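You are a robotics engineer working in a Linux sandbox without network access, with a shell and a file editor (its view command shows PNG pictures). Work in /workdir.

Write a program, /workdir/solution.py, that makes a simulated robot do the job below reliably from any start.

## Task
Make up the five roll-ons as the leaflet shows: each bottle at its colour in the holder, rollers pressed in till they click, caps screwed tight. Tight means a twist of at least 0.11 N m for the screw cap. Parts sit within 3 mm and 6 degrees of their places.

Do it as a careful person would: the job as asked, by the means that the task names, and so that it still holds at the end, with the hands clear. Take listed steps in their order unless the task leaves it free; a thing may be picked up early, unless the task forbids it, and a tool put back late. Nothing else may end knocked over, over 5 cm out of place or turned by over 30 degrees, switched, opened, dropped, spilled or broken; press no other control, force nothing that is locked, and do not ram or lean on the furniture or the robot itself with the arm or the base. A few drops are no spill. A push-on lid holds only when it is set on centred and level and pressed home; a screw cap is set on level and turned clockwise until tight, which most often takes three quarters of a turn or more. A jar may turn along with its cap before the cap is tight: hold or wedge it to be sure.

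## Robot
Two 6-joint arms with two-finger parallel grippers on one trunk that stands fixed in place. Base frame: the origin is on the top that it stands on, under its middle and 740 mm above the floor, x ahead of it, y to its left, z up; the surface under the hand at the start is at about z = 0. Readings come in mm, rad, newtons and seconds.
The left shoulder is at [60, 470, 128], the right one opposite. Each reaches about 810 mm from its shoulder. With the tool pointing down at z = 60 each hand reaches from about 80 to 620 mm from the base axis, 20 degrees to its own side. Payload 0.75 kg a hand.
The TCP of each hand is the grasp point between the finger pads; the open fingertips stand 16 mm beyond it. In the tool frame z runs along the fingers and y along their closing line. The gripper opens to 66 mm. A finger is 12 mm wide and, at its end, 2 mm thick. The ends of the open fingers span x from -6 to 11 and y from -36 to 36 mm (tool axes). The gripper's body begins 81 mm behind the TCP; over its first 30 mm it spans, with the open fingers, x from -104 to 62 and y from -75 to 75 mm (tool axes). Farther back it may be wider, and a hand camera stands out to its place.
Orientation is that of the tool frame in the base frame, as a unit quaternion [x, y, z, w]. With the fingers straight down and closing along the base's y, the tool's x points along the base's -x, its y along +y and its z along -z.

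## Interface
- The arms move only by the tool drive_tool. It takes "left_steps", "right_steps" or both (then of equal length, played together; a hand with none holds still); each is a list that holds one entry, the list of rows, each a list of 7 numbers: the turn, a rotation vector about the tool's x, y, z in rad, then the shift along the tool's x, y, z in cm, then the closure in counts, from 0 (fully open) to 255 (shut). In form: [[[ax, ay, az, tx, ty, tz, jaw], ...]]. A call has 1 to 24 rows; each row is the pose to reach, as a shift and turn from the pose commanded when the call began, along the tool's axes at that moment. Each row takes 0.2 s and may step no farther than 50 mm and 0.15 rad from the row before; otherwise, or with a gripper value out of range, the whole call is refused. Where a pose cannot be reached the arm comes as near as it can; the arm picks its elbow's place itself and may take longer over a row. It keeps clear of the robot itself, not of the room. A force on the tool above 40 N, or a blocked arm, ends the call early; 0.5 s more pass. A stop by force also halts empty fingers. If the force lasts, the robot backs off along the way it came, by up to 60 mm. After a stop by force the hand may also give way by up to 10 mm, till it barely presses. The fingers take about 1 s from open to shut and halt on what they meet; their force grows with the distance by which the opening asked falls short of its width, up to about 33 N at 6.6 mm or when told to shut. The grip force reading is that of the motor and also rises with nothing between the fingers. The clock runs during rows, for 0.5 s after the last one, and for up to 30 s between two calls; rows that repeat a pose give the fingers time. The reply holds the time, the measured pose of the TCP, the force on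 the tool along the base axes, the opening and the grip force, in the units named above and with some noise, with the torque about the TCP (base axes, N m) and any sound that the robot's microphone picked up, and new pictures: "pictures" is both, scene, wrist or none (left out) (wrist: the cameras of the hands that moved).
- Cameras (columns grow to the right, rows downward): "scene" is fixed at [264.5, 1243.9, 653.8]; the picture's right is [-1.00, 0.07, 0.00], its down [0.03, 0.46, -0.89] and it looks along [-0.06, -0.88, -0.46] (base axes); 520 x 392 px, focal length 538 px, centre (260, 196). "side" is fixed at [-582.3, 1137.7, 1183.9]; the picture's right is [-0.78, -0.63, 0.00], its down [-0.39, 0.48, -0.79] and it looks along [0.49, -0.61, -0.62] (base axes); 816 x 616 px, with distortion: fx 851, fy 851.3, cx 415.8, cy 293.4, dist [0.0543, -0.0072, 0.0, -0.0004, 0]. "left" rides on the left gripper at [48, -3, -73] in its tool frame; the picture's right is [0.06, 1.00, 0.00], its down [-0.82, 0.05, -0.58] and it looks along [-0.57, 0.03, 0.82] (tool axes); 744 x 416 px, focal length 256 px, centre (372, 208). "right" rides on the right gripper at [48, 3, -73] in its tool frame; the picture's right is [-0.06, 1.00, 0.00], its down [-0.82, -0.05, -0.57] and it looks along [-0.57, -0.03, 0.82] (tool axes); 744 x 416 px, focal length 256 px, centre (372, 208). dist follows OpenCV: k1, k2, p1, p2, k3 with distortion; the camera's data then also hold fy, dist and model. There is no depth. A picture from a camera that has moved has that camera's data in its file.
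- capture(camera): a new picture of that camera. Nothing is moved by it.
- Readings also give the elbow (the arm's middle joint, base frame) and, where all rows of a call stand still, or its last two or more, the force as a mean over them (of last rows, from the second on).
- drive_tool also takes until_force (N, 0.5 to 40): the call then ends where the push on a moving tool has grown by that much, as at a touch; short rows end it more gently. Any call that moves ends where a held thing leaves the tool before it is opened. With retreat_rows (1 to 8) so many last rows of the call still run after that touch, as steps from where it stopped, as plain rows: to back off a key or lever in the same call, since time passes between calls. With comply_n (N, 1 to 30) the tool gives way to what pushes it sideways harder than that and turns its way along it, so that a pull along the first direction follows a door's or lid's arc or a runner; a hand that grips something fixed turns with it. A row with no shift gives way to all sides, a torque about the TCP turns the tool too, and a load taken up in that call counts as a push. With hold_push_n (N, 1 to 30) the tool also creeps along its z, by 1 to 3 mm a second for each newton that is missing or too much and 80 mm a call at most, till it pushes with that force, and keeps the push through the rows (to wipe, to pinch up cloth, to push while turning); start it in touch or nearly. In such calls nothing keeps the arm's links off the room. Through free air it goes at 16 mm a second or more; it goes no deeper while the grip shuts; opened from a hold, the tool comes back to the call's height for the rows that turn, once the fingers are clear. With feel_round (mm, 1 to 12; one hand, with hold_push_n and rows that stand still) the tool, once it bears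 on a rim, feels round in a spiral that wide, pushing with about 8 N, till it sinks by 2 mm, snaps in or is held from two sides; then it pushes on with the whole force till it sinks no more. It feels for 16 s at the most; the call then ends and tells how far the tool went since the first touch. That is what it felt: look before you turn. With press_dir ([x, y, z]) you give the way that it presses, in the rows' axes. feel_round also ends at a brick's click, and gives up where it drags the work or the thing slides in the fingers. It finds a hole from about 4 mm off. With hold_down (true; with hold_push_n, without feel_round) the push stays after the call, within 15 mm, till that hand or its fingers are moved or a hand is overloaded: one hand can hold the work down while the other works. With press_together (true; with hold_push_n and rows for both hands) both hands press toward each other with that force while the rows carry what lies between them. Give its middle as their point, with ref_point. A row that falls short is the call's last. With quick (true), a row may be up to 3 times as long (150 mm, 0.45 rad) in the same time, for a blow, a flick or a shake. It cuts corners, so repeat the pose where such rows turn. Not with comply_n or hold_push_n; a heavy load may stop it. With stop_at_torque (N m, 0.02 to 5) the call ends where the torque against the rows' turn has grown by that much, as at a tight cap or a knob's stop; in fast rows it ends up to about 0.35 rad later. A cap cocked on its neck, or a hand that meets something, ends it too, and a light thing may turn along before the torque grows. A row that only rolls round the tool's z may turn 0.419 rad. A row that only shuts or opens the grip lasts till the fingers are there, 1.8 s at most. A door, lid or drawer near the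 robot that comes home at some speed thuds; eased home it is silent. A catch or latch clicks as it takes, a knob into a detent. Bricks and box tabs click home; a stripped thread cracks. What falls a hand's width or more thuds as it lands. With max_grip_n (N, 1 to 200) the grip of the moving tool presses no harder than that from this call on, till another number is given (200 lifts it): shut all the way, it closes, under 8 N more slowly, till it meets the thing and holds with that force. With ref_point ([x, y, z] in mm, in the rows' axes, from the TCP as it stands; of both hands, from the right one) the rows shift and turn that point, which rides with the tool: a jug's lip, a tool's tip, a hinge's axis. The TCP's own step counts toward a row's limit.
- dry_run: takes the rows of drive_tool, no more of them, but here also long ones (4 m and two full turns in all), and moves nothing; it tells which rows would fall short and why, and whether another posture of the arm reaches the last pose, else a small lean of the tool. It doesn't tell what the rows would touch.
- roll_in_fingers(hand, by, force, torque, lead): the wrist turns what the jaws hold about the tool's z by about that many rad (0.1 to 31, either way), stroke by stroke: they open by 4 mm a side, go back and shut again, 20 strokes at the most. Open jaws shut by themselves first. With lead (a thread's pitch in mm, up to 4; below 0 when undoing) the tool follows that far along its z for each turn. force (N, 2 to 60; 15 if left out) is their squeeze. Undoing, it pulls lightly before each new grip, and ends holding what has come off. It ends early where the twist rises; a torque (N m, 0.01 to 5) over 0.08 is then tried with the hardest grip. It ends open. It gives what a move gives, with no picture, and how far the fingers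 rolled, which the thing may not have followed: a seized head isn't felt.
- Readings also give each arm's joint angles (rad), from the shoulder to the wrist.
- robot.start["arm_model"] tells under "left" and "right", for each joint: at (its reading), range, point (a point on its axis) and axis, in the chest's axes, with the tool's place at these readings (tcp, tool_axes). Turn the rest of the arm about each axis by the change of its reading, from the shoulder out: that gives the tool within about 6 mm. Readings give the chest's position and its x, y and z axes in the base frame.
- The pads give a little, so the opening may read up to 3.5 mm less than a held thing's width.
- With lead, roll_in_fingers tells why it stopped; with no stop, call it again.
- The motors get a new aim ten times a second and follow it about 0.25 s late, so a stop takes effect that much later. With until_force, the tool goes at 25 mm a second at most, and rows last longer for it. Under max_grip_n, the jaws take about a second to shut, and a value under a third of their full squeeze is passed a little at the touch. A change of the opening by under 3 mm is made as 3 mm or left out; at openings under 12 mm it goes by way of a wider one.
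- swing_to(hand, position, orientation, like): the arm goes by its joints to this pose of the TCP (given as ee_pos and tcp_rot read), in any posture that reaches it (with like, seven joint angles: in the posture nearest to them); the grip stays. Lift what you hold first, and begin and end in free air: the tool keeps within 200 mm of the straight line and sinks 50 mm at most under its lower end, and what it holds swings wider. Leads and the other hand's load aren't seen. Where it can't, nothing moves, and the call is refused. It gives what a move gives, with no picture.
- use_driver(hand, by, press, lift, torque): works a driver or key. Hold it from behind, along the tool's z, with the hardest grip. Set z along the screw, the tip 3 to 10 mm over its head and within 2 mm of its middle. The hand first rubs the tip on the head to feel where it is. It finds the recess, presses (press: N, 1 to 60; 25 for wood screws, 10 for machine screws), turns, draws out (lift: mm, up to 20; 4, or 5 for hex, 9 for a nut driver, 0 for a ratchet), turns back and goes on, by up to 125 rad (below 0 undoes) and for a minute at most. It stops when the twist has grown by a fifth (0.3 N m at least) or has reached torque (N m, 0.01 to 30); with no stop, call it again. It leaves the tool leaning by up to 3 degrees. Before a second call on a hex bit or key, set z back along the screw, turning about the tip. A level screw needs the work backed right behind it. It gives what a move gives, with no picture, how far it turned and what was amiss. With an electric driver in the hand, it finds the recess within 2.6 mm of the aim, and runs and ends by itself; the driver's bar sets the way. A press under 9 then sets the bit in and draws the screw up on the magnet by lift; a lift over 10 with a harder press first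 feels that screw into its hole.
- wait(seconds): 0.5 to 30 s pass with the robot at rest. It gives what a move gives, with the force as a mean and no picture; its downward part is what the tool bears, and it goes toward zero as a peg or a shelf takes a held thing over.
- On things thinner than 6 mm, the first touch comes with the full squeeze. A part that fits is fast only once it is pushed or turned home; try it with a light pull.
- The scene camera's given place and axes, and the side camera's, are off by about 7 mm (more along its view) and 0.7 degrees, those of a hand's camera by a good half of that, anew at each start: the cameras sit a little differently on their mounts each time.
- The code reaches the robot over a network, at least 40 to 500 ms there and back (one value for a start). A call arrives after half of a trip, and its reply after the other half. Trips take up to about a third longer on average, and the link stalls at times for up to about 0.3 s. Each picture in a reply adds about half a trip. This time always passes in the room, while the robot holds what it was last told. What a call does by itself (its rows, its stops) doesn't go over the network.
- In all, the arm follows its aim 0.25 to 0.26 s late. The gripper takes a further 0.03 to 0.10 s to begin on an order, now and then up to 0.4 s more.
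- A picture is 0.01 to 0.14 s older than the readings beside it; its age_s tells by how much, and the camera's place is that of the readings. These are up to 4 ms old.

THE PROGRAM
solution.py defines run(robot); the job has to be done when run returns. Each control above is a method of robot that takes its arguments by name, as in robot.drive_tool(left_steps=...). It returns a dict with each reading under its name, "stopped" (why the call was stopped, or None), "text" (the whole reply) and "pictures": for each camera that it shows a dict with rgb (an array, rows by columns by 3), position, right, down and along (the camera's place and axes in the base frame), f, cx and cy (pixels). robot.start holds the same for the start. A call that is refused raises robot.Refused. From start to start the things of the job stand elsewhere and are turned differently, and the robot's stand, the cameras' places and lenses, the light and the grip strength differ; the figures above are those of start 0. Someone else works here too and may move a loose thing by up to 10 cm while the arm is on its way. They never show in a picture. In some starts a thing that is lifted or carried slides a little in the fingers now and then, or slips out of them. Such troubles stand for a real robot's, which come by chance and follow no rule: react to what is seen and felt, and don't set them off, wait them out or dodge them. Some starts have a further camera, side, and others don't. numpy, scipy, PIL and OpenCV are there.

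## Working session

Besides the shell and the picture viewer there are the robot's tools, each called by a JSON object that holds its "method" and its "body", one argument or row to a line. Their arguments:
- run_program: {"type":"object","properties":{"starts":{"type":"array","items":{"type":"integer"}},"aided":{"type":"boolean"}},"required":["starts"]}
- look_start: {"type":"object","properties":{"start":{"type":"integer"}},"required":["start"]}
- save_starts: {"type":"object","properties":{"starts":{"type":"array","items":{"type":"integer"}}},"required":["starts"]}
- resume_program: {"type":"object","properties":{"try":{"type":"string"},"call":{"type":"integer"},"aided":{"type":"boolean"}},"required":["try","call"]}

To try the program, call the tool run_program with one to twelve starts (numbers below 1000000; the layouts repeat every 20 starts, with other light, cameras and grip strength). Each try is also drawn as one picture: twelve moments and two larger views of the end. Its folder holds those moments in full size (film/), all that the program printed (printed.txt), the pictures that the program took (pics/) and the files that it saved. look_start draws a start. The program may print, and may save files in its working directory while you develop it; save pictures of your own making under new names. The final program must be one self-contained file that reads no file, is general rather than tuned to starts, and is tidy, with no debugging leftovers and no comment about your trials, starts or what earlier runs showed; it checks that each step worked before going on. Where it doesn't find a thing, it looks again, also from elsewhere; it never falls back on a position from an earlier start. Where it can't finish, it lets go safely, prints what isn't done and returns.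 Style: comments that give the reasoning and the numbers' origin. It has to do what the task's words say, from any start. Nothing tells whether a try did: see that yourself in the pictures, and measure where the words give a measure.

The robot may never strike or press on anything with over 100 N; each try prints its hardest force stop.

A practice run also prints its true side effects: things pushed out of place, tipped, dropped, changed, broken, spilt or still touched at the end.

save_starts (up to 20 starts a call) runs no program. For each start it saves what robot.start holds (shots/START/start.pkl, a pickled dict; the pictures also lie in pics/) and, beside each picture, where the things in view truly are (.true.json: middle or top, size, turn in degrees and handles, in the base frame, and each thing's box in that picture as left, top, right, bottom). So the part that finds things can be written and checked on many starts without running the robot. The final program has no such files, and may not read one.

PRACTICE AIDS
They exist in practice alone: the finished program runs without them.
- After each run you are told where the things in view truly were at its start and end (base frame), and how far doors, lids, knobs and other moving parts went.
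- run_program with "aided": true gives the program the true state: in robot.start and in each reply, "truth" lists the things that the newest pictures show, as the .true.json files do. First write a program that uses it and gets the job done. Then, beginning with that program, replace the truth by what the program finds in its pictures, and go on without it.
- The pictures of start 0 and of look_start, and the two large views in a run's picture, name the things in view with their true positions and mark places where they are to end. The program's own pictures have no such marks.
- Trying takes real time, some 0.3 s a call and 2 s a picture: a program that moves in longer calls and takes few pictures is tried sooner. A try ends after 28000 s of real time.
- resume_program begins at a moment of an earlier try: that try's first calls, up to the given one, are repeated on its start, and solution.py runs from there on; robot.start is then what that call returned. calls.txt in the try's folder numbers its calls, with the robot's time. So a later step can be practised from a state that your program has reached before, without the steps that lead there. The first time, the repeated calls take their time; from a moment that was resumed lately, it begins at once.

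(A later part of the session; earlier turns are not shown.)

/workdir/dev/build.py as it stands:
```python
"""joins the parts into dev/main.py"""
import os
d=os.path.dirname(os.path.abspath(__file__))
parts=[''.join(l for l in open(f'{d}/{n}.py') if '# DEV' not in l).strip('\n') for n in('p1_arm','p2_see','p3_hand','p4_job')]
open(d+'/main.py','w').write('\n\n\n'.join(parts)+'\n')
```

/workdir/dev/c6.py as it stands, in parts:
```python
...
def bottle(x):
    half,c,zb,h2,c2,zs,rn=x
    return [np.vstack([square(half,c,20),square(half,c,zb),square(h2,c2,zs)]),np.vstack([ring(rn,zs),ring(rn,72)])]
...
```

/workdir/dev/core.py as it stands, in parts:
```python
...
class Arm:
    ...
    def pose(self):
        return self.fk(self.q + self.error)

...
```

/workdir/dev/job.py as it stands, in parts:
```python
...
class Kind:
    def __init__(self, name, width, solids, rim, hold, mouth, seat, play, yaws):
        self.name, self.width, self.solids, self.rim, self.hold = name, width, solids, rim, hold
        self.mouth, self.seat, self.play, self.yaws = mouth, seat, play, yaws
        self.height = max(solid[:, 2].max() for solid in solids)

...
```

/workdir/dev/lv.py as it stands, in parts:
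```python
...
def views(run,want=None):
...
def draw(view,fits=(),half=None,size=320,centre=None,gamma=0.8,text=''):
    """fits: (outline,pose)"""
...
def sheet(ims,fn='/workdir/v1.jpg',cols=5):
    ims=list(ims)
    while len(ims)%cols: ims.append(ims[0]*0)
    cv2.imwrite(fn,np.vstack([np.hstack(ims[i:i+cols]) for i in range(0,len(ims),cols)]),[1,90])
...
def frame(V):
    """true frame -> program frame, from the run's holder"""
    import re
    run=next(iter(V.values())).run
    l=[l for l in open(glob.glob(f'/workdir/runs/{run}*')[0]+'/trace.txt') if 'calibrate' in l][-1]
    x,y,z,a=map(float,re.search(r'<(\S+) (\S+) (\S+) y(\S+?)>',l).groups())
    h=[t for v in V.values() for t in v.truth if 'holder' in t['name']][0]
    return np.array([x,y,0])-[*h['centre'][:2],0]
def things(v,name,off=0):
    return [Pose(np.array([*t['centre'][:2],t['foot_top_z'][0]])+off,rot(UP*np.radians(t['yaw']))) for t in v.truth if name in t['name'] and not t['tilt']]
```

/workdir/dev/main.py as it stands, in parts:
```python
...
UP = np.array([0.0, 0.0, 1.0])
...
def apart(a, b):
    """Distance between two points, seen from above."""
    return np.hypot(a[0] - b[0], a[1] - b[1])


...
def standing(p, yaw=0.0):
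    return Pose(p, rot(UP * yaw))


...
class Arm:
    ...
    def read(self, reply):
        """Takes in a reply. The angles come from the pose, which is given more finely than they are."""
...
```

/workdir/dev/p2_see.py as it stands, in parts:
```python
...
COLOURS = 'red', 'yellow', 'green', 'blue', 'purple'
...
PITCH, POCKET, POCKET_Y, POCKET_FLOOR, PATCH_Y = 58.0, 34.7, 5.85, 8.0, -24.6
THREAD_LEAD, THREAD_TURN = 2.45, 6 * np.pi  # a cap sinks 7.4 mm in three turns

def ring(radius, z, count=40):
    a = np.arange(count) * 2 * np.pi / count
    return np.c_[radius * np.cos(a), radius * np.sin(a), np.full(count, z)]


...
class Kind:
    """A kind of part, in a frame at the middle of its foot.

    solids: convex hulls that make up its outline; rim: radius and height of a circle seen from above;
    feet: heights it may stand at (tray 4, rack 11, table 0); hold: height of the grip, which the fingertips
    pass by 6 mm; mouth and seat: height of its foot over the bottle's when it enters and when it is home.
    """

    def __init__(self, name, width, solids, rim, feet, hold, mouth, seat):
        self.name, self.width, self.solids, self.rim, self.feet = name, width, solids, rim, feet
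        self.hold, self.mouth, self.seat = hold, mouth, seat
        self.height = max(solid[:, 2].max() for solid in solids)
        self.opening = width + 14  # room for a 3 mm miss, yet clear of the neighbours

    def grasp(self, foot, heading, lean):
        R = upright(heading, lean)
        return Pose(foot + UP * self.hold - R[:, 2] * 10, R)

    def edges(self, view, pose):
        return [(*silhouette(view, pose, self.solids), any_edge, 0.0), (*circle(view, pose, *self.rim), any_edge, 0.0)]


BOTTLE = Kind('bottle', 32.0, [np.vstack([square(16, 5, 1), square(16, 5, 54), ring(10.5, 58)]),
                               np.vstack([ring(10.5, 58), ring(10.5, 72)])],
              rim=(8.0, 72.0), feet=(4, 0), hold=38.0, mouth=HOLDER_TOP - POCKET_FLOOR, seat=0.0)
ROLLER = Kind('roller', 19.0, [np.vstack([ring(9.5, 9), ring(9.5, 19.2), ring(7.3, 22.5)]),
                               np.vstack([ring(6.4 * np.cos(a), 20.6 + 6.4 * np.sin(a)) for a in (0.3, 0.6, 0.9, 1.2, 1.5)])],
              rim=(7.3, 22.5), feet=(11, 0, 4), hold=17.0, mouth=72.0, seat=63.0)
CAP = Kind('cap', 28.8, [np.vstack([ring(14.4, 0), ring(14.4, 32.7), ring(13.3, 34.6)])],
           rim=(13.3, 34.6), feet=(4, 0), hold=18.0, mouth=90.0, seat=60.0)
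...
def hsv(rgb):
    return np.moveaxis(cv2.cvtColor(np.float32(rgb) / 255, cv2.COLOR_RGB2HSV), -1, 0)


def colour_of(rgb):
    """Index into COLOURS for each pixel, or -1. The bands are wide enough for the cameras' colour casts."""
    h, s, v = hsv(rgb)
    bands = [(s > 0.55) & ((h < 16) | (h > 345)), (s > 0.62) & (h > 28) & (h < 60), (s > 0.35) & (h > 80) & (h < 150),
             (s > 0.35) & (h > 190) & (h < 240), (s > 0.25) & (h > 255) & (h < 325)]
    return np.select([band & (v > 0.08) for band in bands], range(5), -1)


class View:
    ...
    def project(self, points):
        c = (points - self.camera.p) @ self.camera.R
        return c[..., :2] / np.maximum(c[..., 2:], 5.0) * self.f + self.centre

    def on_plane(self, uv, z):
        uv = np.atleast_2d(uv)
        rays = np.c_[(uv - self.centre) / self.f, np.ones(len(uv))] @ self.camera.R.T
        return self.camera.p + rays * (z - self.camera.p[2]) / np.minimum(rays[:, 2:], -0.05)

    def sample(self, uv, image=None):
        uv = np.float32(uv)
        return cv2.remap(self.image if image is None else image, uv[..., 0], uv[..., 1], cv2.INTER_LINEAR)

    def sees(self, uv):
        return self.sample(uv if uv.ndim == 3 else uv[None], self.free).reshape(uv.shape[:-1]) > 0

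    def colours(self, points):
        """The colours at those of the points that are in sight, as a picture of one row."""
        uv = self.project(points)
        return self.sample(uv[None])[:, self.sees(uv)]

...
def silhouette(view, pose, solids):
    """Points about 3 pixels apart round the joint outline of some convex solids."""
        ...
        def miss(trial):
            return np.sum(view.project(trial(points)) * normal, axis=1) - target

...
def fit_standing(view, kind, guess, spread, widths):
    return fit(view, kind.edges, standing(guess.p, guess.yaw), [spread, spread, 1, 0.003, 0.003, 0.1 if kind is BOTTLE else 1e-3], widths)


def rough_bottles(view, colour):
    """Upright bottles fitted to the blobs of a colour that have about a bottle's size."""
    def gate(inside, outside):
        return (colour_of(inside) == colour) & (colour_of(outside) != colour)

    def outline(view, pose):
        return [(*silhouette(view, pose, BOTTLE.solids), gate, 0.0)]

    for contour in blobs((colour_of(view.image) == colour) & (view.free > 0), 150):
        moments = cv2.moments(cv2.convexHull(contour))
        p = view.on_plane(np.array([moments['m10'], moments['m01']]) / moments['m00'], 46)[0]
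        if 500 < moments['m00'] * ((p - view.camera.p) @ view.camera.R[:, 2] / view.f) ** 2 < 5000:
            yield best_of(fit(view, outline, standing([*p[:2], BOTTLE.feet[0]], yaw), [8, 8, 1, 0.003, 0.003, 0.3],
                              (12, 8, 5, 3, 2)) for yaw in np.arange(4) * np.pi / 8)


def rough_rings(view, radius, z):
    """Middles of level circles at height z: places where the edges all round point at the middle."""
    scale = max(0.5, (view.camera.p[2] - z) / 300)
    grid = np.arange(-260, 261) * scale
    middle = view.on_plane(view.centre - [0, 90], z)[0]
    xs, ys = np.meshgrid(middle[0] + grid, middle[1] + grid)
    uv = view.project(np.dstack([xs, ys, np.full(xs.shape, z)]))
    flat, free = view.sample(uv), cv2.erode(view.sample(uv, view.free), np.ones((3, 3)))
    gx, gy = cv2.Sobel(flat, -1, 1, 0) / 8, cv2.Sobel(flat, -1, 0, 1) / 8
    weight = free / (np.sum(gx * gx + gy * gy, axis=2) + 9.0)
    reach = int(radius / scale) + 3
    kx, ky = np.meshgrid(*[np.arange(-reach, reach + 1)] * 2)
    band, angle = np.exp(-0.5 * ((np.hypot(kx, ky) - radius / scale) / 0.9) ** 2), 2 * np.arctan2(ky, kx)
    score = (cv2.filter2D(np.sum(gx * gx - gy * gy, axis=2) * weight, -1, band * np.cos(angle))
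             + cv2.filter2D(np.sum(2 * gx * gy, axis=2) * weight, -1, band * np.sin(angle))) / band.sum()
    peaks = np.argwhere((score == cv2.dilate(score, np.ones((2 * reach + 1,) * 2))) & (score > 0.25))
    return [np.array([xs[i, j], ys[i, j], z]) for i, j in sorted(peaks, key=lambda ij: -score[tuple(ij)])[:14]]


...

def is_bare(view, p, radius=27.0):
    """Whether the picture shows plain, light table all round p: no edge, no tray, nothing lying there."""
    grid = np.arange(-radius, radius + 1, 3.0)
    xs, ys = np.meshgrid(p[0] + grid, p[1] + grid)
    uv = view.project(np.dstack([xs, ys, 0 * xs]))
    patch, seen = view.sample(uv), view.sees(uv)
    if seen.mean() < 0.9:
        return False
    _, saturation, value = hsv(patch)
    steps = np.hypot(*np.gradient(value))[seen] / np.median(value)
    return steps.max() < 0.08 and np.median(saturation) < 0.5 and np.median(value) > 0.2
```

View /workdir/v1.jpg

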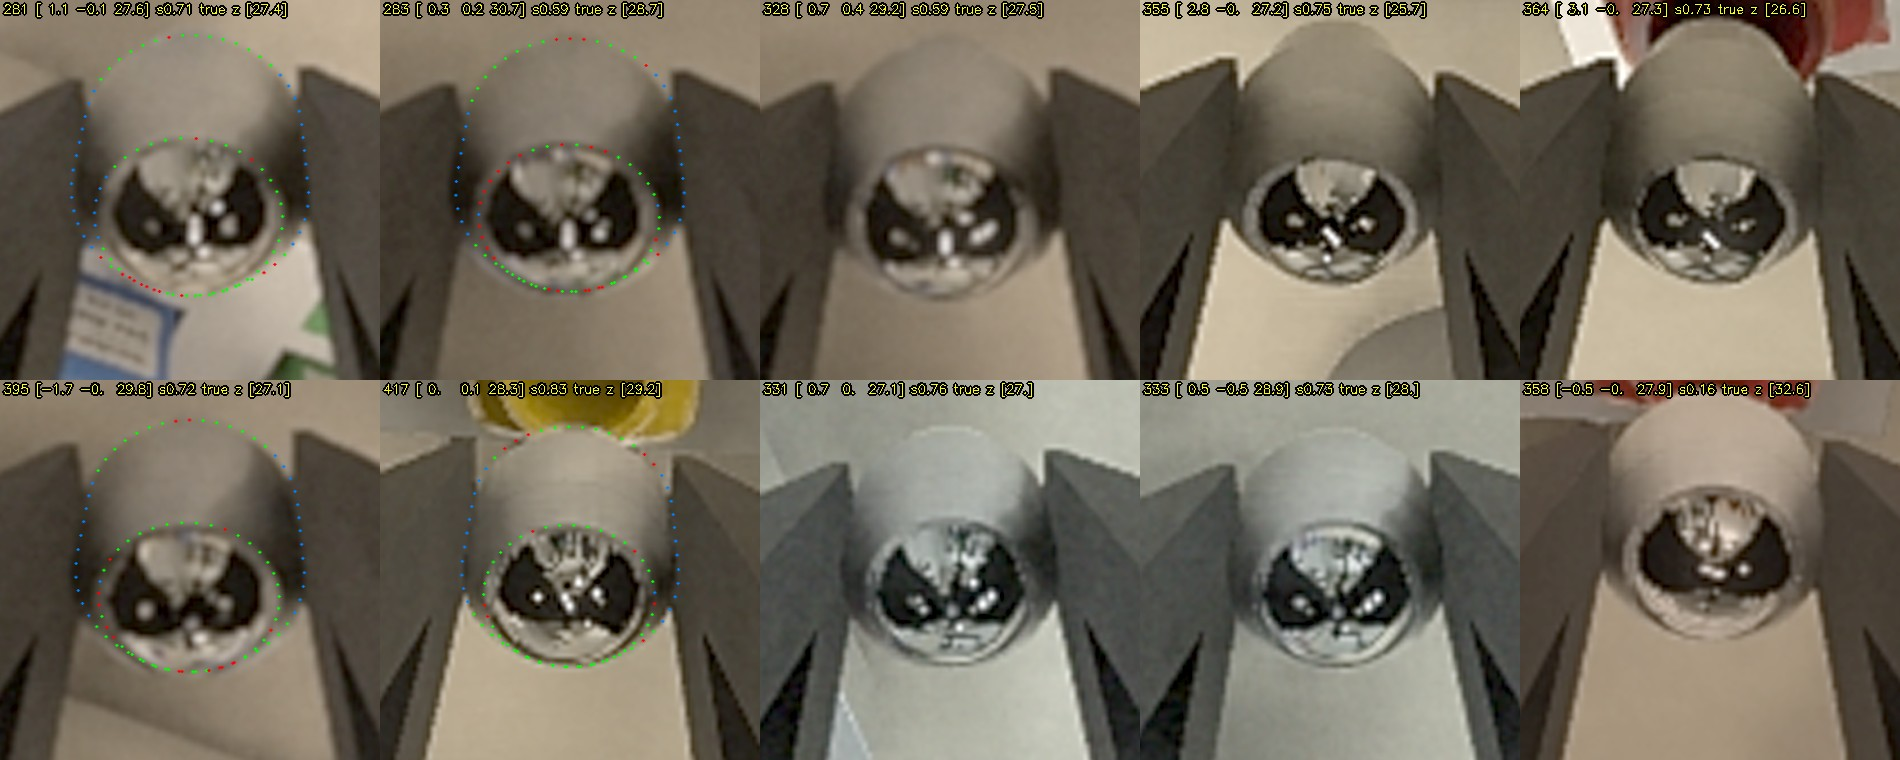

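```bash
cd /workdir/dev; cat > t7.py <<'E'
from lv import *
import pickle
def maps(view,z):
    scale = max(0.5, (view.camera.p[2] - z) / 300)
    grid = np.arange(-260, 261) * scale
    middle = view.on_plane(view.centre - [0, 90], z)[0]
    xs, ys = np.meshgrid(middle[0] + grid, middle[1] + grid)
    uv = view.project(np.dstack([xs, ys, np.full(xs.shape, z)]))
    flat, free = view.sample(uv), cv2.erode(view.sample(uv, view.free), np.ones((3, 3)))
    gx, gy = cv2.Sobel(flat, -1, 1, 0) / 8, cv2.Sobel(flat, -1, 0, 1) / 8
    E=np.sum(gx * gx + gy * gy, axis=2); weight = free / (E + 9.0)
    A,B=np.sum(gx * gx - gy * gy, axis=2) * weight,np.sum(2 * gx * gy, axis=2) * weight
    reach=int(12/scale); kx, ky = np.meshgrid(*[np.arange(-reach, reach + 1)] * 2); r=np.hypot(kx,ky)*scale; angle=2*np.arctan2(ky,kx)
    out={}
    for name,band in(('r6.5',np.exp(-.5*((r-6.5)/.9/scale)**2)),('r9.5',np.exp(-.5*((r-9.5)/.9/scale)**2)),('wide',1.0*((r>4.5)&(r<10.5)))):
        out[name]=(cv2.filter2D(A,-1,band*np.cos(angle))+cv2.filter2D(B,-1,band*np.sin(angle)))/band.sum()
    disc=1.0*(r<6.5); disc/=disc.sum(); f=lambda x:cv2.filter2D(x,-1,disc)
    out['tex']=f(E*weight)-np.hypot(f(A),f(B))
    out['both']=(out['tex']+out['wide'])/2
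    return xs,ys,out,reach
S={}
for run in('021_start0','021_start3'):
    V=views(run); off=frame(V)
    for n,v in V.items():
        if n<262 or v.kind: continue
        R=[r for r in things(v,'roller',off) if r.p[2]<20 and v.sees(v.project(r(ring(10,20,8)))).all() and apart(r.p,v.camera.p)<1.0*(v.camera.p[2]-25)]
        if not R: continue
        xs,ys,out,reach=maps(v,27)
        for name,score in out.items():
            pk=np.argwhere((score==cv2.dilate(score,np.ones((2*reach+1,)*2)))&(score>.1)); pk=sorted(pk,key=lambda ij:-score[tuple(ij)])
            P=np.array([[xs[i,j],ys[i,j],27] for i,j in pk])
            for r in R:
                d=np.linalg.norm(v.project(P)-v.project(r([0,0,21.5])),axis=1)*np.linalg.norm(r.p-v.camera.p)/256
                i=np.argmin(d+100*(np.arange(len(d))>30)) if d[:30].min()<9 else None
                S.setdefault((name,r.p[2]),[]).append((99,0) if i is None else (i,score[tuple(pk[i])]))
for k,a in sorted(S.items()):
    a=np.array(a); print(k,len(a),'rank pct',np.percentile(a[:,0],[50,90,100]),'score',(100*np.percentile(a[:,1],[0,5,20,50])).round())
E
python t7.py
```

```text
('both', np.float64(0.0)) 13 rank pct [0.  0.8 1. ] score [51. 52. 56. 60.]
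('both', np.float64(11.0)) 66 rank pct [ 1. 99. 99.] score [ 0.  0.  0. 61.]
('r6.5', np.float64(0.0)) 13 rank pct [ 0.   1.8 99. ] score [ 0. 22. 45. 53.]
('r6.5', np.float64(11.0)) 66 rank pct [ 3. 99. 99.] score [ 0.  0.  0. 47.]
('r9.5', np.float64(0.0)) 13 rank pct [ 0.   3.8 99. ] score [ 0. 19. 34. 45.]
('r9.5', np.float64(11.0)) 66 rank pct [ 1. 99. 99.] score [ 0.  0. 48. 75.]
('tex', np.float64(0.0)) 13 rank pct [0.  0.8 2. ] score [80. 80. 83. 90.]
('tex', np.float64(11.0)) 66 rank pct [ 1. 99. 99.] score [ 0.  0.  0. 91.]
('wide', np.float64(0.0)) 13 rank pct [ 0.  79.8 99. ] score [ 0.  0. 27. 37.]
('wide', np.float64(11.0)) 66 rank pct [ 2. 99. 99.] score [ 0.  0.  0. 42.]
```

```bash
cd /workdir/dev; python - <<'E'
s=open('p2_see.py').read()
a=s.index('def rough_rings'); b=s.index('def is_bare')
s=s[:a]+'''def rough_rounds(view, kind, z):
    """Likely middles of caps' tops or rollers' balls at height z, in the picture laid flat at that height.
    Round a cap's top all edges face its middle. A roller has such edges too, though faint on the pale table,
    and its mirror ball is full of edges that run every way."""
    scale = max(0.5, (view.camera.p[2] - z) / 300)
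    grid = np.arange(-260, 261) * scale
    middle = view.on_plane(view.centre - [0, 90], z)[0]
    xs, ys = np.meshgrid(middle[0] + grid, middle[1] + grid)
    uv = view.project(np.dstack([xs, ys, np.full(xs.shape, z)]))
    flat, free = view.sample(uv), cv2.erode(view.sample(uv, view.free), np.ones((3, 3)))
    gx, gy = cv2.Sobel(flat, -1, 1, 0) / 8, cv2.Sobel(flat, -1, 0, 1) / 8
    xx, yy, xy = (np.sum(product, axis=2) for product in (gx * gx, gy * gy, gx * gy))
    weight = free / (xx + yy + 9.0)  # any edge clear of the grain counts as one
    level, slanted, either = (xx - yy) * weight, 2 * xy * weight, (xx + yy) * weight
    reach = int((kind.width / 2 + 2) / scale)
    kx, ky = np.meshgrid(*[np.arange(-reach, reach + 1) * scale] * 2)
    r, angle = np.hypot(kx, ky), 2 * np.arctan2(ky, kx)

    def mean(image, region, factor=1.0):
        return cv2.filter2D(image, -1, region * factor / region.sum())

    band = np.abs(r - 14) < 1.5 * max(scale, 0.8) if kind is CAP else np.abs(r - 7.5) < 3
    score = mean(level, band, np.cos(angle)) + mean(slanted, band, np.sin(angle))
    if kind is ROLLER:
        score = (score + mean(either, r < 6.5) - np.hypot(mean(level, r < 6.5), mean(slanted, r < 6.5))) / 2
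    peaks = np.argwhere((score == cv2.dilate(score, np.ones((2 * reach + 1,) * 2))) & (score > 0.38))
    return [np.array([xs[i, j], ys[i, j], z]) for i, j in sorted(peaks, key=lambda ij: -score[tuple(ij)])[:14]]


def median_colour(colours):
    return np.median(colours, axis=1, keepdims=True) if colours.size else np.zeros((1, 1, 3))


def ground_under(view, kind, pose):
    """The height a part stands at, from the colour round it: blue tray, black tray or rack, or pale table."""
    points, normal = silhouette(view, pose, kind.solids[:1])
    uv = view.project(pose(points)) + 3 * normal
    around = view.sample(uv[None])[:, view.sees(uv)]
    table = np.percentile(view.image[::8, ::8].max(-1)[view.free[::8, ::8] > 0], 75)
    blue, dark = colour_of(around) == COLOURS.index('blue'), around.max(-1) < 0.55 * table
    if np.mean(blue | dark) < 0.6:
        return 0.0
    return RACK if kind is ROLLER and np.mean(blue) < 0.6 else TRAY


def looks_like(view, kind, pose):
    """Whether the colours within a fitted outline are the part's."""
    return True


def spot(view, kind):
    """The parts of a kind that stand in the picture, each with its colour if it is a bottle."""
    if kind is BOTTLE:
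        mark, rough = 40.0, [(pose.p + UP * 40, pose.yaw, k) for k in range(5) for pose in rough_bottles(view, k)]
    else:
        mark = 34.0 if kind is CAP else 22.0
        rough = [(p, 0.0, None) for p in rough_rounds(view, kind, mark + TRAY)]
    parts = []
    for p, yaw, colour in rough:
        foot = ground_under(view, kind, standing(p - UP * mark, yaw))
        part = fit_standing(view, kind, standing(view.on_plane(view.project(p), foot + mark)[0] - UP * mark, yaw), 2, (4, 3, 2))
        part.colour = colour
        if part.support > 0.3 and looks_like(view, kind, part):
            parts.append(part)
    return parts


'''+s[b:]
s=s.replace("THREAD_LEAD, THREAD_TURN","TRAY, RACK = 4.0, 11.0  # the heights at which parts stand on them\nTHREAD_LEAD, THREAD_TURN",1)
s=s.replace(" feet=(4, 0),","").replace(" feet=(11, 0, 4),","").replace("rim, feet, hold","rim, hold").replace("self.rim, self.feet = name, width, solids, rim, feet","self.rim = name, width, solids, rim").replace("BOTTLE.feet[0]","TRAY")
s=s.replace("    feet: heights it may stand at (tray 4, rack 11, table 0); hold: height of the grip, which the fingertips\n    pass by 6 mm; mouth","    hold: height of the grip, which the fingertips pass by 6 mm;\n    mouth")
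open('p2_see.py','w').write(s)
E
python build.py; cat > t8.py <<'E'
from lv import *
import sys,pickle
kind={'r':ROLLER,'c':CAP,'b':BOTTLE}[sys.argv[1]]; rows=[]; miss=[]; ims=[]
def feats(v,p):
    if kind is ROLLER:
        ball=v.colours(p(np.vstack([ring(r,24,16) for r in(1.5,3,4.5)]))); sh=v.colours(p(ring(8.6,20.5,40)))
        if not ball.size or not sh.size: return [0]*6
        vb,vs=ball.max(-1),sh.max(-1); table=np.percentile(v.image[::8,::8].max(-1)[v.free[::8,::8]>0],75)
        return [np.median(vb)/np.median(vs),vb.std()/vb.mean(),hsv(median_colour(ball))[1].item(),hsv(median_colour(sh))[1].item(),np.median(vs)/table,np.subtract(*np.percentile(vs,[75,25]))/np.median(vs)]
    top=v.colours(p(np.vstack([ring(r,kind.height,16) for r in(3,7,11)]))); h,s,val=hsv(median_colour(top))
    return [h.item()/100,s.item(),val.item(),np.subtract(*np.percentile(top.max(-1),[75,25]))/np.median(top.max(-1)),0,0]
for run in sys.argv[2:]:
    V=views(run); off=frame(V)
    for n,v in V.items():
        if v.kind or n<25: continue
        T=things(v,kind.name,off); S=spot(v,kind)
        def dist(a,b): return np.linalg.norm(v.project(a([0,0,22]))-v.project(b([0,0,22])))*np.linalg.norm(b.p-v.camera.p)/256
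        for p in S:
            t=min(T,key=lambda t:dist(p,t)) if T else None; ok=t is not None and dist(p,t)<15
            rows.append([ok,t.p[2] if ok else -1,p.p[2],p.support,apart(p.p,v.camera.p)/v.camera.p[2],*feats(v,p)])
            if not ok and p.support>.45: ims.append(draw(v,[(kind.edges,p)],size=150,text='%s %d\ns%.2f'%(run[-3:],n,p.support)))
            if ok and t.p[2]<20 and abs(t.p[2]-p.p[2])>2.5: print('foot',run,n,t.p,p.p)
        for t in T:
            if t.p[2]<20 and v.sees(v.project(t(ring(kind.width/2+5,20,8)))).all() and apart(t.p,v.camera.p)<(v.camera.p[2]-25) and not any(dist(p,t)<15 for p in S): miss.append((run,n,t.p))
rows=np.array(rows,float); np.set_printoptions(precision=2)
print('missed',miss)
for name,sel in(('true',(rows[:,0]==1)&(rows[:,1]<20)&(rows[:,4]<1)),('false',rows[:,0]==0)):
    print(name,sel.sum()); 
    if sel.any(): print(np.percentile(rows[sel,3:],[0,3,10,50,90,97,100],axis=0))
pickle.dump(rows,open('rows.pkl','wb'))
if ims: sheet(ims[:72],cols=12)
E
time python t8.py r 021_start0 021_start3
```

```text
foot 021_start0 298 [ 240.  -180.5   11. ] [ 229.8 -178.9    0.3]
foot 021_start0 342 [283.   -1.5   0. ] [282.3  -7.9  10.9]
foot 021_start0 350 [283.   -1.5   0. ] [282.6 -13.2  10.3]
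foot 021_start0 405 [271.   -0.5   0. ] [270.1  -5.9  11.4]
foot 021_start0 411 [271.   -0.5   0. ] [270.5 -10.2  10.6]
missed [('021_start0', 261, array([250. , -84.5,  11. ])), ('021_start0', 266, array([ 245. , -132.5,   11. ])), ('021_start0', 298, array([ 245. , -132.5,   11. ])), ('021_start0', 313, array([ 245. , -132.5,   11. ])), ('021_start0', 377, array([ 244. , -134.5,   11. ])), ('021_start0', 433, array([ 245. , -134.5,   11. ])), ('021_start0', 455, array([ 245. , -134.5,   11. ])), ('021_start0', 466, array([ 245. , -134.5,   11. ]))]
true 100
[[0.36 0.   0.7  0.15 0.04 0.04 0.32 0.1 ]
 [0.38 0.01 0.74 0.16 0.05 0.05 0.38 0.16]
 [0.5  0.15 0.84 0.19 0.06 0.05 0.43 0.26]
 [0.75 0.44 1.04 0.29 0.24 0.22 0.61 0.5 ]
 [0.88 0.92 1.32 0.46 0.29 0.29 0.75 0.75]
 [0.91 0.98 1.6  0.59 0.32 0.33 0.84 0.87]
 [0.98 0.99 2.17 0.66 0.35 0.38 0.9  0.95]]
false 301
[[0.3  0.05 0.14 0.   0.05 0.05 0.23 0.05]
 [0.33 0.12 0.31 0.01 0.09 0.13 0.31 0.14]
 [0.37 0.23 0.46 0.03 0.15 0.17 0.35 0.18]
 [0.47 0.48 1.02 0.12 0.4  0.47 0.51 0.41]
 [0.61 0.83 1.39 0.3  0.84 0.78 1.02 0.93]
 [0.69 1.09 1.75 0.43 0.96 0.91 1.57 1.34]
 [0.75 1.22 2.24 1.28 1.   0.97 1.85 2.09]]
real	0m14.778s
user	0m14.058s
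sys	0m1.153s
```

View /workdir/v1.jpg

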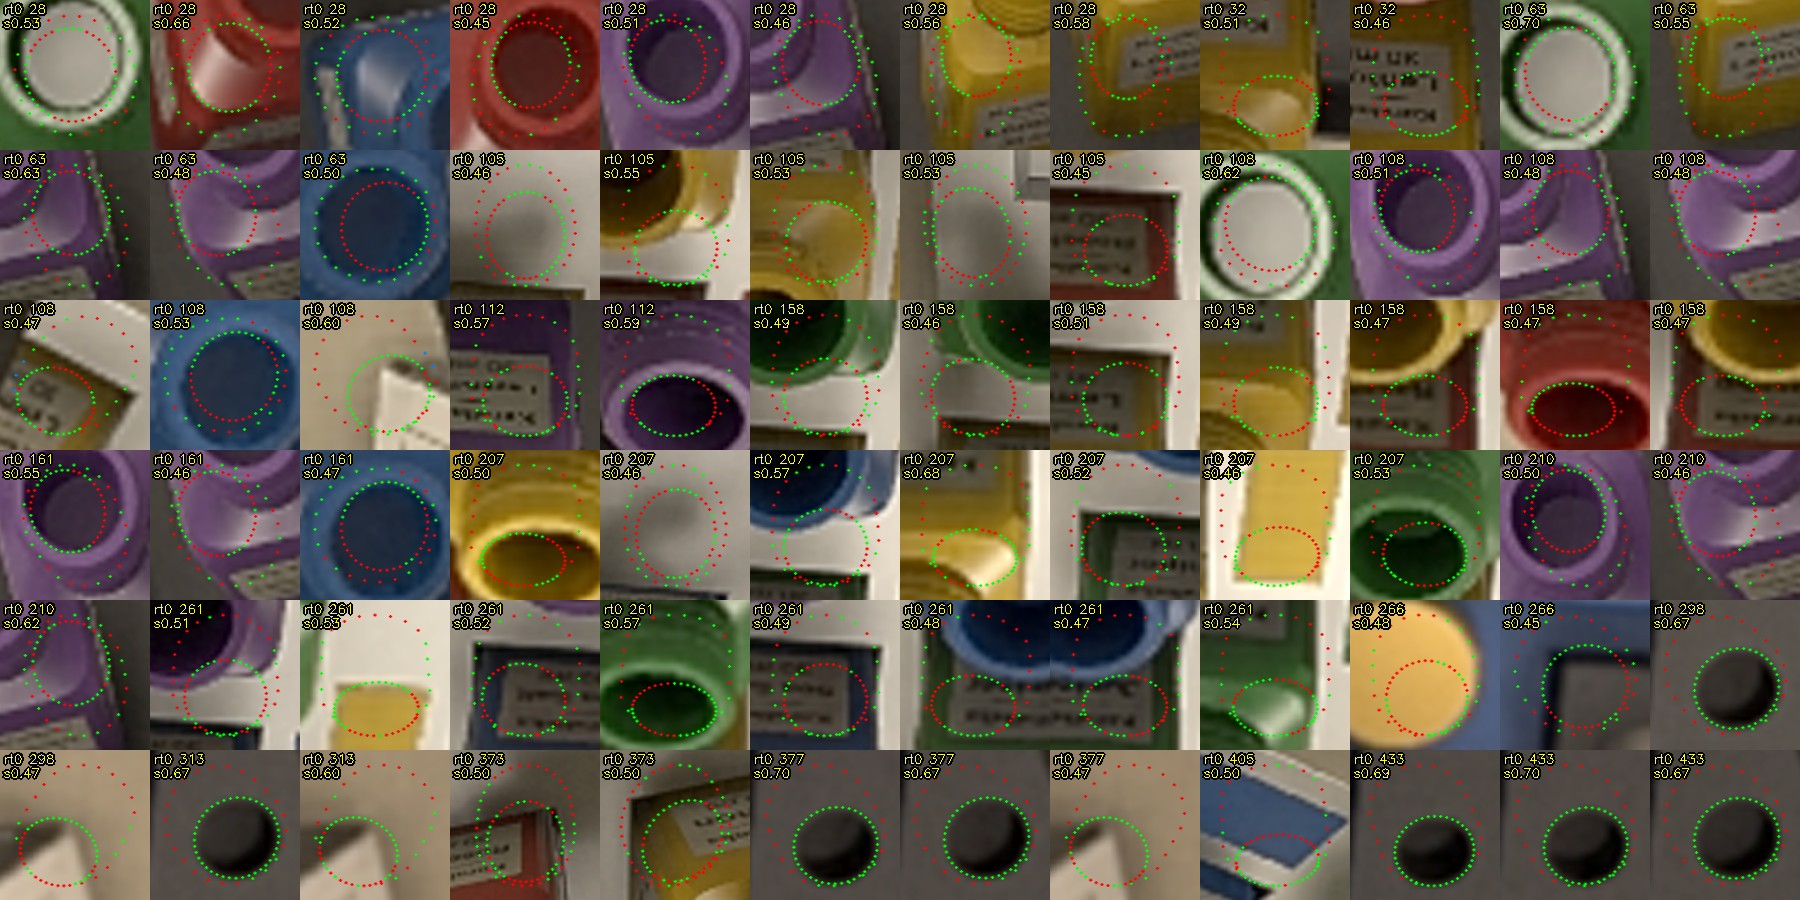

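```bash
cd /workdir; ls dev; wc -l dev/p*.py
```

```text
D.pkl
D2.pkl
__pycache__
a1.py
a2.py
a3.py
a4.py
a5.py
a6.py
a7.py
a8.py
a9.py
b1.py
build.py
c1.py
c2.py
c3.py
c4.py
c5.py
c6.py
cal.pkl
cal0.pkl
core.py
d1.py
dbg.py
dv.py
fing.py
job.py
job_old.py
kin.py
lv.py
main.py
p1_arm.py
p2_see.py
p3_hand.py
p4_job.py
plot.py
rec.py
rows.pkl
see.py
show.py
t1.py
t2.py
t3.py
t4.py
t5.py
t6.py
t7.py
t8.py
tracer.py
vis0.py
  241 dev/p1_arm.py
  405 dev/p2_see.py
   80 dev/p3_hand.py
  396 dev/p4_job.py
   13 dev/plot.py
 1135 total
```

```bash
cd /workdir/dev; cat p1_arm.py
```

```text
"""Makes up five roll-ons: bottles into the holder, rollers pressed in, caps screwed tight.

The joints are soft and read some degrees off, so nothing is placed by dead reckoning. Each arm is first
calibrated against the holder. After that a part is brought to its place by a hand camera that sees the
part and the place in one picture, and the last millimetres are made by touch.

Lengths are in mm, angles in rad, forces in N.
"""
import copy
import itertools

import cv2
import numpy as np
from scipy.spatial.transform import Rotation


class Trouble(Exception):
    """A step did not work. The hands are cleared and the step is begun again."""


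# ---------------------------------------------------------------- geometry

UP = np.array([0.0, 0.0, 1.0])
SIDEWAYS = np.array([0.0, 1.0, 0.0])


def rot(vector):
    return cv2.Rodrigues(np.asarray(vector, float))[0]


def rotvec(R):
    return Rotation.from_matrix(R).as_rotvec()


def unit(v):
    return v / np.linalg.norm(v, axis=-1, keepdims=True)


def wrap(angle, period=2 * np.pi):
    return (angle + period / 2) % period - period / 2


def apart(a, b):
    """Distance between two points, seen from above."""
    return np.hypot(a[0] - b[0], a[1] - b[1])


def upright(heading, lean=0.0):
    """Tool axes with the fingers down. The hand camera looks towards the heading; the lean is about the
    closing line and, below zero, brings the camera's side down."""
    return rot(UP * heading) @ rot(SIDEWAYS * (np.pi + lean))


def heading_of(R):
    return np.arctan2(-R[0, 1], R[1, 1])


class Pose:
    """A frame: origin p and axes R. Calling it maps points out of the frame."""

    def __init__(self, p=(0, 0, 0), R=np.eye(3)):
        self.p, self.R = np.array(p, float), R

    def __call__(self, points):
        return np.asarray(points) @ self.R.T + self.p

    def __mul__(self, other):
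        return Pose(self(other.p), self.R @ other.R)

    def inverse(self):
        return Pose(-self.p @ self.R, self.R.T)

    def raised(self, by):
        return Pose(self.p + UP * by, self.R)

    def nudged(self, step):
        return Pose(self.p + step[:3], rot(step[3:]) @ self.R)

    def minus(self, other):
        return np.r_[self.p - other.p, rotvec(self.R @ other.R.T)]

    @property
    def yaw(self):
        return np.arctan2(self.R[1, 0], self.R[0, 0])

    @property
    def tilt(self):
        return np.arccos(np.clip(self.R[2, 2], -1, 1))


def standing(p, yaw=0.0):
    return Pose(p, rot(UP * yaw))


# ---------------------------------------------------------------- arms

JOINTS = [0, 1, 3, 4, 5, 6]  # the third of the seven listed joints is fixed
WAIST_STOP = 1.315  # past 1.335 the controller holds the arm back from the trunk
SLACK = np.array([5, 8, 6, 2, 2, 3]) * 1e-3  # how far friction lets each joint trail its command
STIFFNESS = 1.2  # N for each mm that the command lies beyond a contact
FULL_GAP = 66.0


class Arm:
    """Kinematics and straight moves. Angles q are the motors'; the links stand at q + error."""

    def __init__(self, robot, side):
        self.robot, self.side, self.sign = robot, side, 1 if side == 'left' else -1
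        model = robot.start['arm_model'][side]
        at, points = np.array(model['at']), np.array(model['point'])
        self.shoulder = np.round(points[1] + robot.start['chest position'])
        self.upper = np.round((points[3] - points[1]) @ rot(-UP * self.sign * at[0]) @ rot(SIDEWAYS * at[1]))
        self.forearm, self.wrist = np.round(np.linalg.norm([points[3] - points[5], model['tcp'] - points[5]], axis=1))
        self.limits = np.array(model['range'])[JOINTS] + np.outer([0.1, 0.05, 0.1, 0.1, 0.04, 0.05], [1, -1])
        self.limits[0, 1] = WAIST_STOP
        self.error, self.aim, self.jaw, self.sounds = np.zeros(6), None, 0, []
        self.read(robot.start)

    def fk(self, q):
        turn = -self.sign * UP
        upper = rot(turn * q[0]) @ rot(SIDEWAYS * q[1])
        fore = upper @ rot(SIDEWAYS * q[2])
        R = fore @ rot(turn * q[3]) @ rot(SIDEWAYS * q[4]) @ rot(turn * q[5])
        return Pose(self.shoulder + upper @ self.upper + fore[:, 2] * self.forearm + R[:, 2] * self.wrist, R)

    def ik(self, tool):
        """Elbow-up angles, or None. The wrist's axes meet in a point, which fixes the first three."""
        w = tool.p - tool.R[:, 2] * self.wrist - self.shoulder
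        a, b, crank = np.linalg.norm(self.upper), self.forearm, np.arctan2(self.upper[0], self.upper[2])
        cosine = (w @ w - a * a - b * b) / (2 * a * b)
        if abs(cosine) >= 1:
            return None
        bend, waist = np.arccos(cosine), np.arctan2(w[1], w[0])
        shoulder = np.arctan2(np.hypot(w[0], w[1]), w[2]) - np.arctan2(b * np.sin(bend), a + b * cosine) - crank
        M = (rot(UP * waist) @ rot(SIDEWAYS * (shoulder + bend + crank))).T @ tool.R
        return np.array([-self.sign * waist, shoulder, bend + crank, -self.sign * np.arctan2(M[1, 2], M[0, 2]),
                         np.arccos(np.clip(M[2, 2], -1, 1)), -self.sign * np.arctan2(M[2, 1], -M[2, 0])])

    def solve(self, tool):
        """Motor angles within their limits for a true pose, or None."""
        q = self.ik(tool)
        if q is None:
            return None
        q = wrap(q - self.error)
        return q if np.all((q > self.limits[:, 0]) & (q < self.limits[:, 1])) else None

    def reaches(self, tool, spare=6.0):
        """Reach ends at full stretch and at the waist's stop; keep some spare towards both."""
        out = np.r_[unit(tool.p[:2] - self.shoulder[:2]), 0]
        further = Pose(tool.p + spare * (out - self.sign * np.cross(UP, out)), tool.R)
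        return self.solve(tool) is not None and self.solve(further) is not None

    def eased(self, tool):
        """The same point, with the tool tipped by as little as it takes to reach it."""
        out = np.r_[unit(tool.p[:2] - self.shoulder[:2]), 0]
        axes = np.cross(out, UP), -self.sign * out, unit(np.cross(out, UP) - self.sign * out)
        for tip, axis, turn in itertools.product(np.arange(0, 0.61, 0.03), axes, (0, 0.2, -0.2)):
            tipped = Pose(tool.p, rot(axis * tip) @ rot(UP * turn) @ tool.R)
            if self.reaches(tipped, 2.0):
                return tipped
        raise Trouble('a place is out of reach')

    def read(self, reply):
        """Takes in a reply. The angles come from the pose, which is given more finely than they are."""
        told = Pose(reply[self.side + '_ee_pos'], Rotation.from_quat(reply[self.side + '_tcp_rot']).as_matrix())
        self.q = self.ik(told)
        self.aim = self.q if self.aim is None else self.q + np.clip(self.aim - self.q, -SLACK, SLACK)
        self.gap, self.force = reply[self.side + '_finger_gap'], np.array(reply[self.side + '_wrist_force'])
        self.stopped = reply.get('stopped')
        self.sounds.append(str(reply.get('heard', '')))

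    @property
    def tool(self):
        return self.fk(self.q + self.error)

    def play(self, aims, **options):
        """One call that takes the command through these motor angles."""
        start = self.fk(self.aim).inverse()
        steps = [start * self.fk(aim) for aim in aims]
        rows = [[*map(float, rotvec(step.R)), *map(float, step.p / 10), self.jaw] for step in steps]
        reply = self.robot.drive_tool(**{self.side + '_steps': [rows]}, **options)
        self.aim = aims[-1]
        self.read(reply)

    def line(self, goal, step):
        """Motor angles along a straight line. The tool turns about the vertical, the way that the wrist's
        range allows, so that what it carries stays upright."""
        a, b = self.tool, self.fk(goal + self.error)
        about = self.sign * (goal[5] - self.q[5] - goal[0] + self.q[0])
        spin = about + wrap(heading_of(b.R) - heading_of(a.R) - about)
        rest = rotvec(rot(-UP * spin) @ b.R @ a.R.T)
        count = int(max(np.linalg.norm(b.p - a.p) / step, (abs(spin) + np.linalg.norm(rest)) / 0.12)) + 1
        path = []
        for t in np.arange(1, count + 1) / count:
            rough = self.q + t * (goal - self.q)
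            exact = self.ik(Pose(a.p + t * (b.p - a.p), rot(UP * spin * t) @ rot(rest * t) @ a.R))
            path.append(rough if exact is None else np.clip(rough + wrap(exact - self.error - rough), *self.limits.T))
        return path

    def follow(self, path, **options):
        """Runs through the path with each joint's command ahead by its slack, so that the joint arrives."""
        before, lead, aims = self.q, self.aim - self.q, [self.aim]
        for q in path:
            lead = np.where(np.abs(q - before) > 0.0008 / len(path), np.sign(q - before) * SLACK, lead)
            step = self.fk(q + lead).minus(self.fk(aims[-1]))
            parts = int(max(np.linalg.norm(step[:3]) / 45, np.linalg.norm(step[3:]) / 0.14)) + 1  # a row's limits
            aims += list(np.linspace(aims[-1], q + lead, parts + 1)[1:])
            before = q
        for first in range(1, len(aims), 22):
            self.play(aims[first:first + 22], **options)
            if self.stopped:
                return

    def move(self, tool, step=30.0, within=None, **options):
        """Straight to a true pose, step mm a row. Stick-slip leaves about 0.7 mm, anew with each try,
        so with 'within' the move is repeated till it is that near."""
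        goal = self.solve(tool)
        if goal is None:
            raise Trouble('a place is out of reach')
        for _ in range(6 if within else 1):
            self.follow(self.line(goal, step), **options)
            if self.stopped and not options:
                raise Trouble('a move was stopped: %s' % self.stopped)
            if self.stopped or not within or np.linalg.norm((self.tool.p - tool.p) * [1, 1, 0.5]) < within:
                return

    def set_jaw(self, gap):
        """The opening for the moves that follow."""
        self.jaw = int(round(255 * (1 - gap / FULL_GAP)))

    def grip(self, gap):
        self.set_jaw(gap)
        self.play([self.aim] * 2)

    def relax(self):
        """Takes a downward push off. Left on, it would drive the hand down as the fingers open."""
        height = self.tool.p[2]
        for _ in range(5):
            if self.force[2] < 3.5 or self.tool.p[2] > height + 0.7:
                return
            self.play([self.ik(self.fk(self.aim).raised(min(self.force[2] / STIFFNESS, 10.0)))])
```

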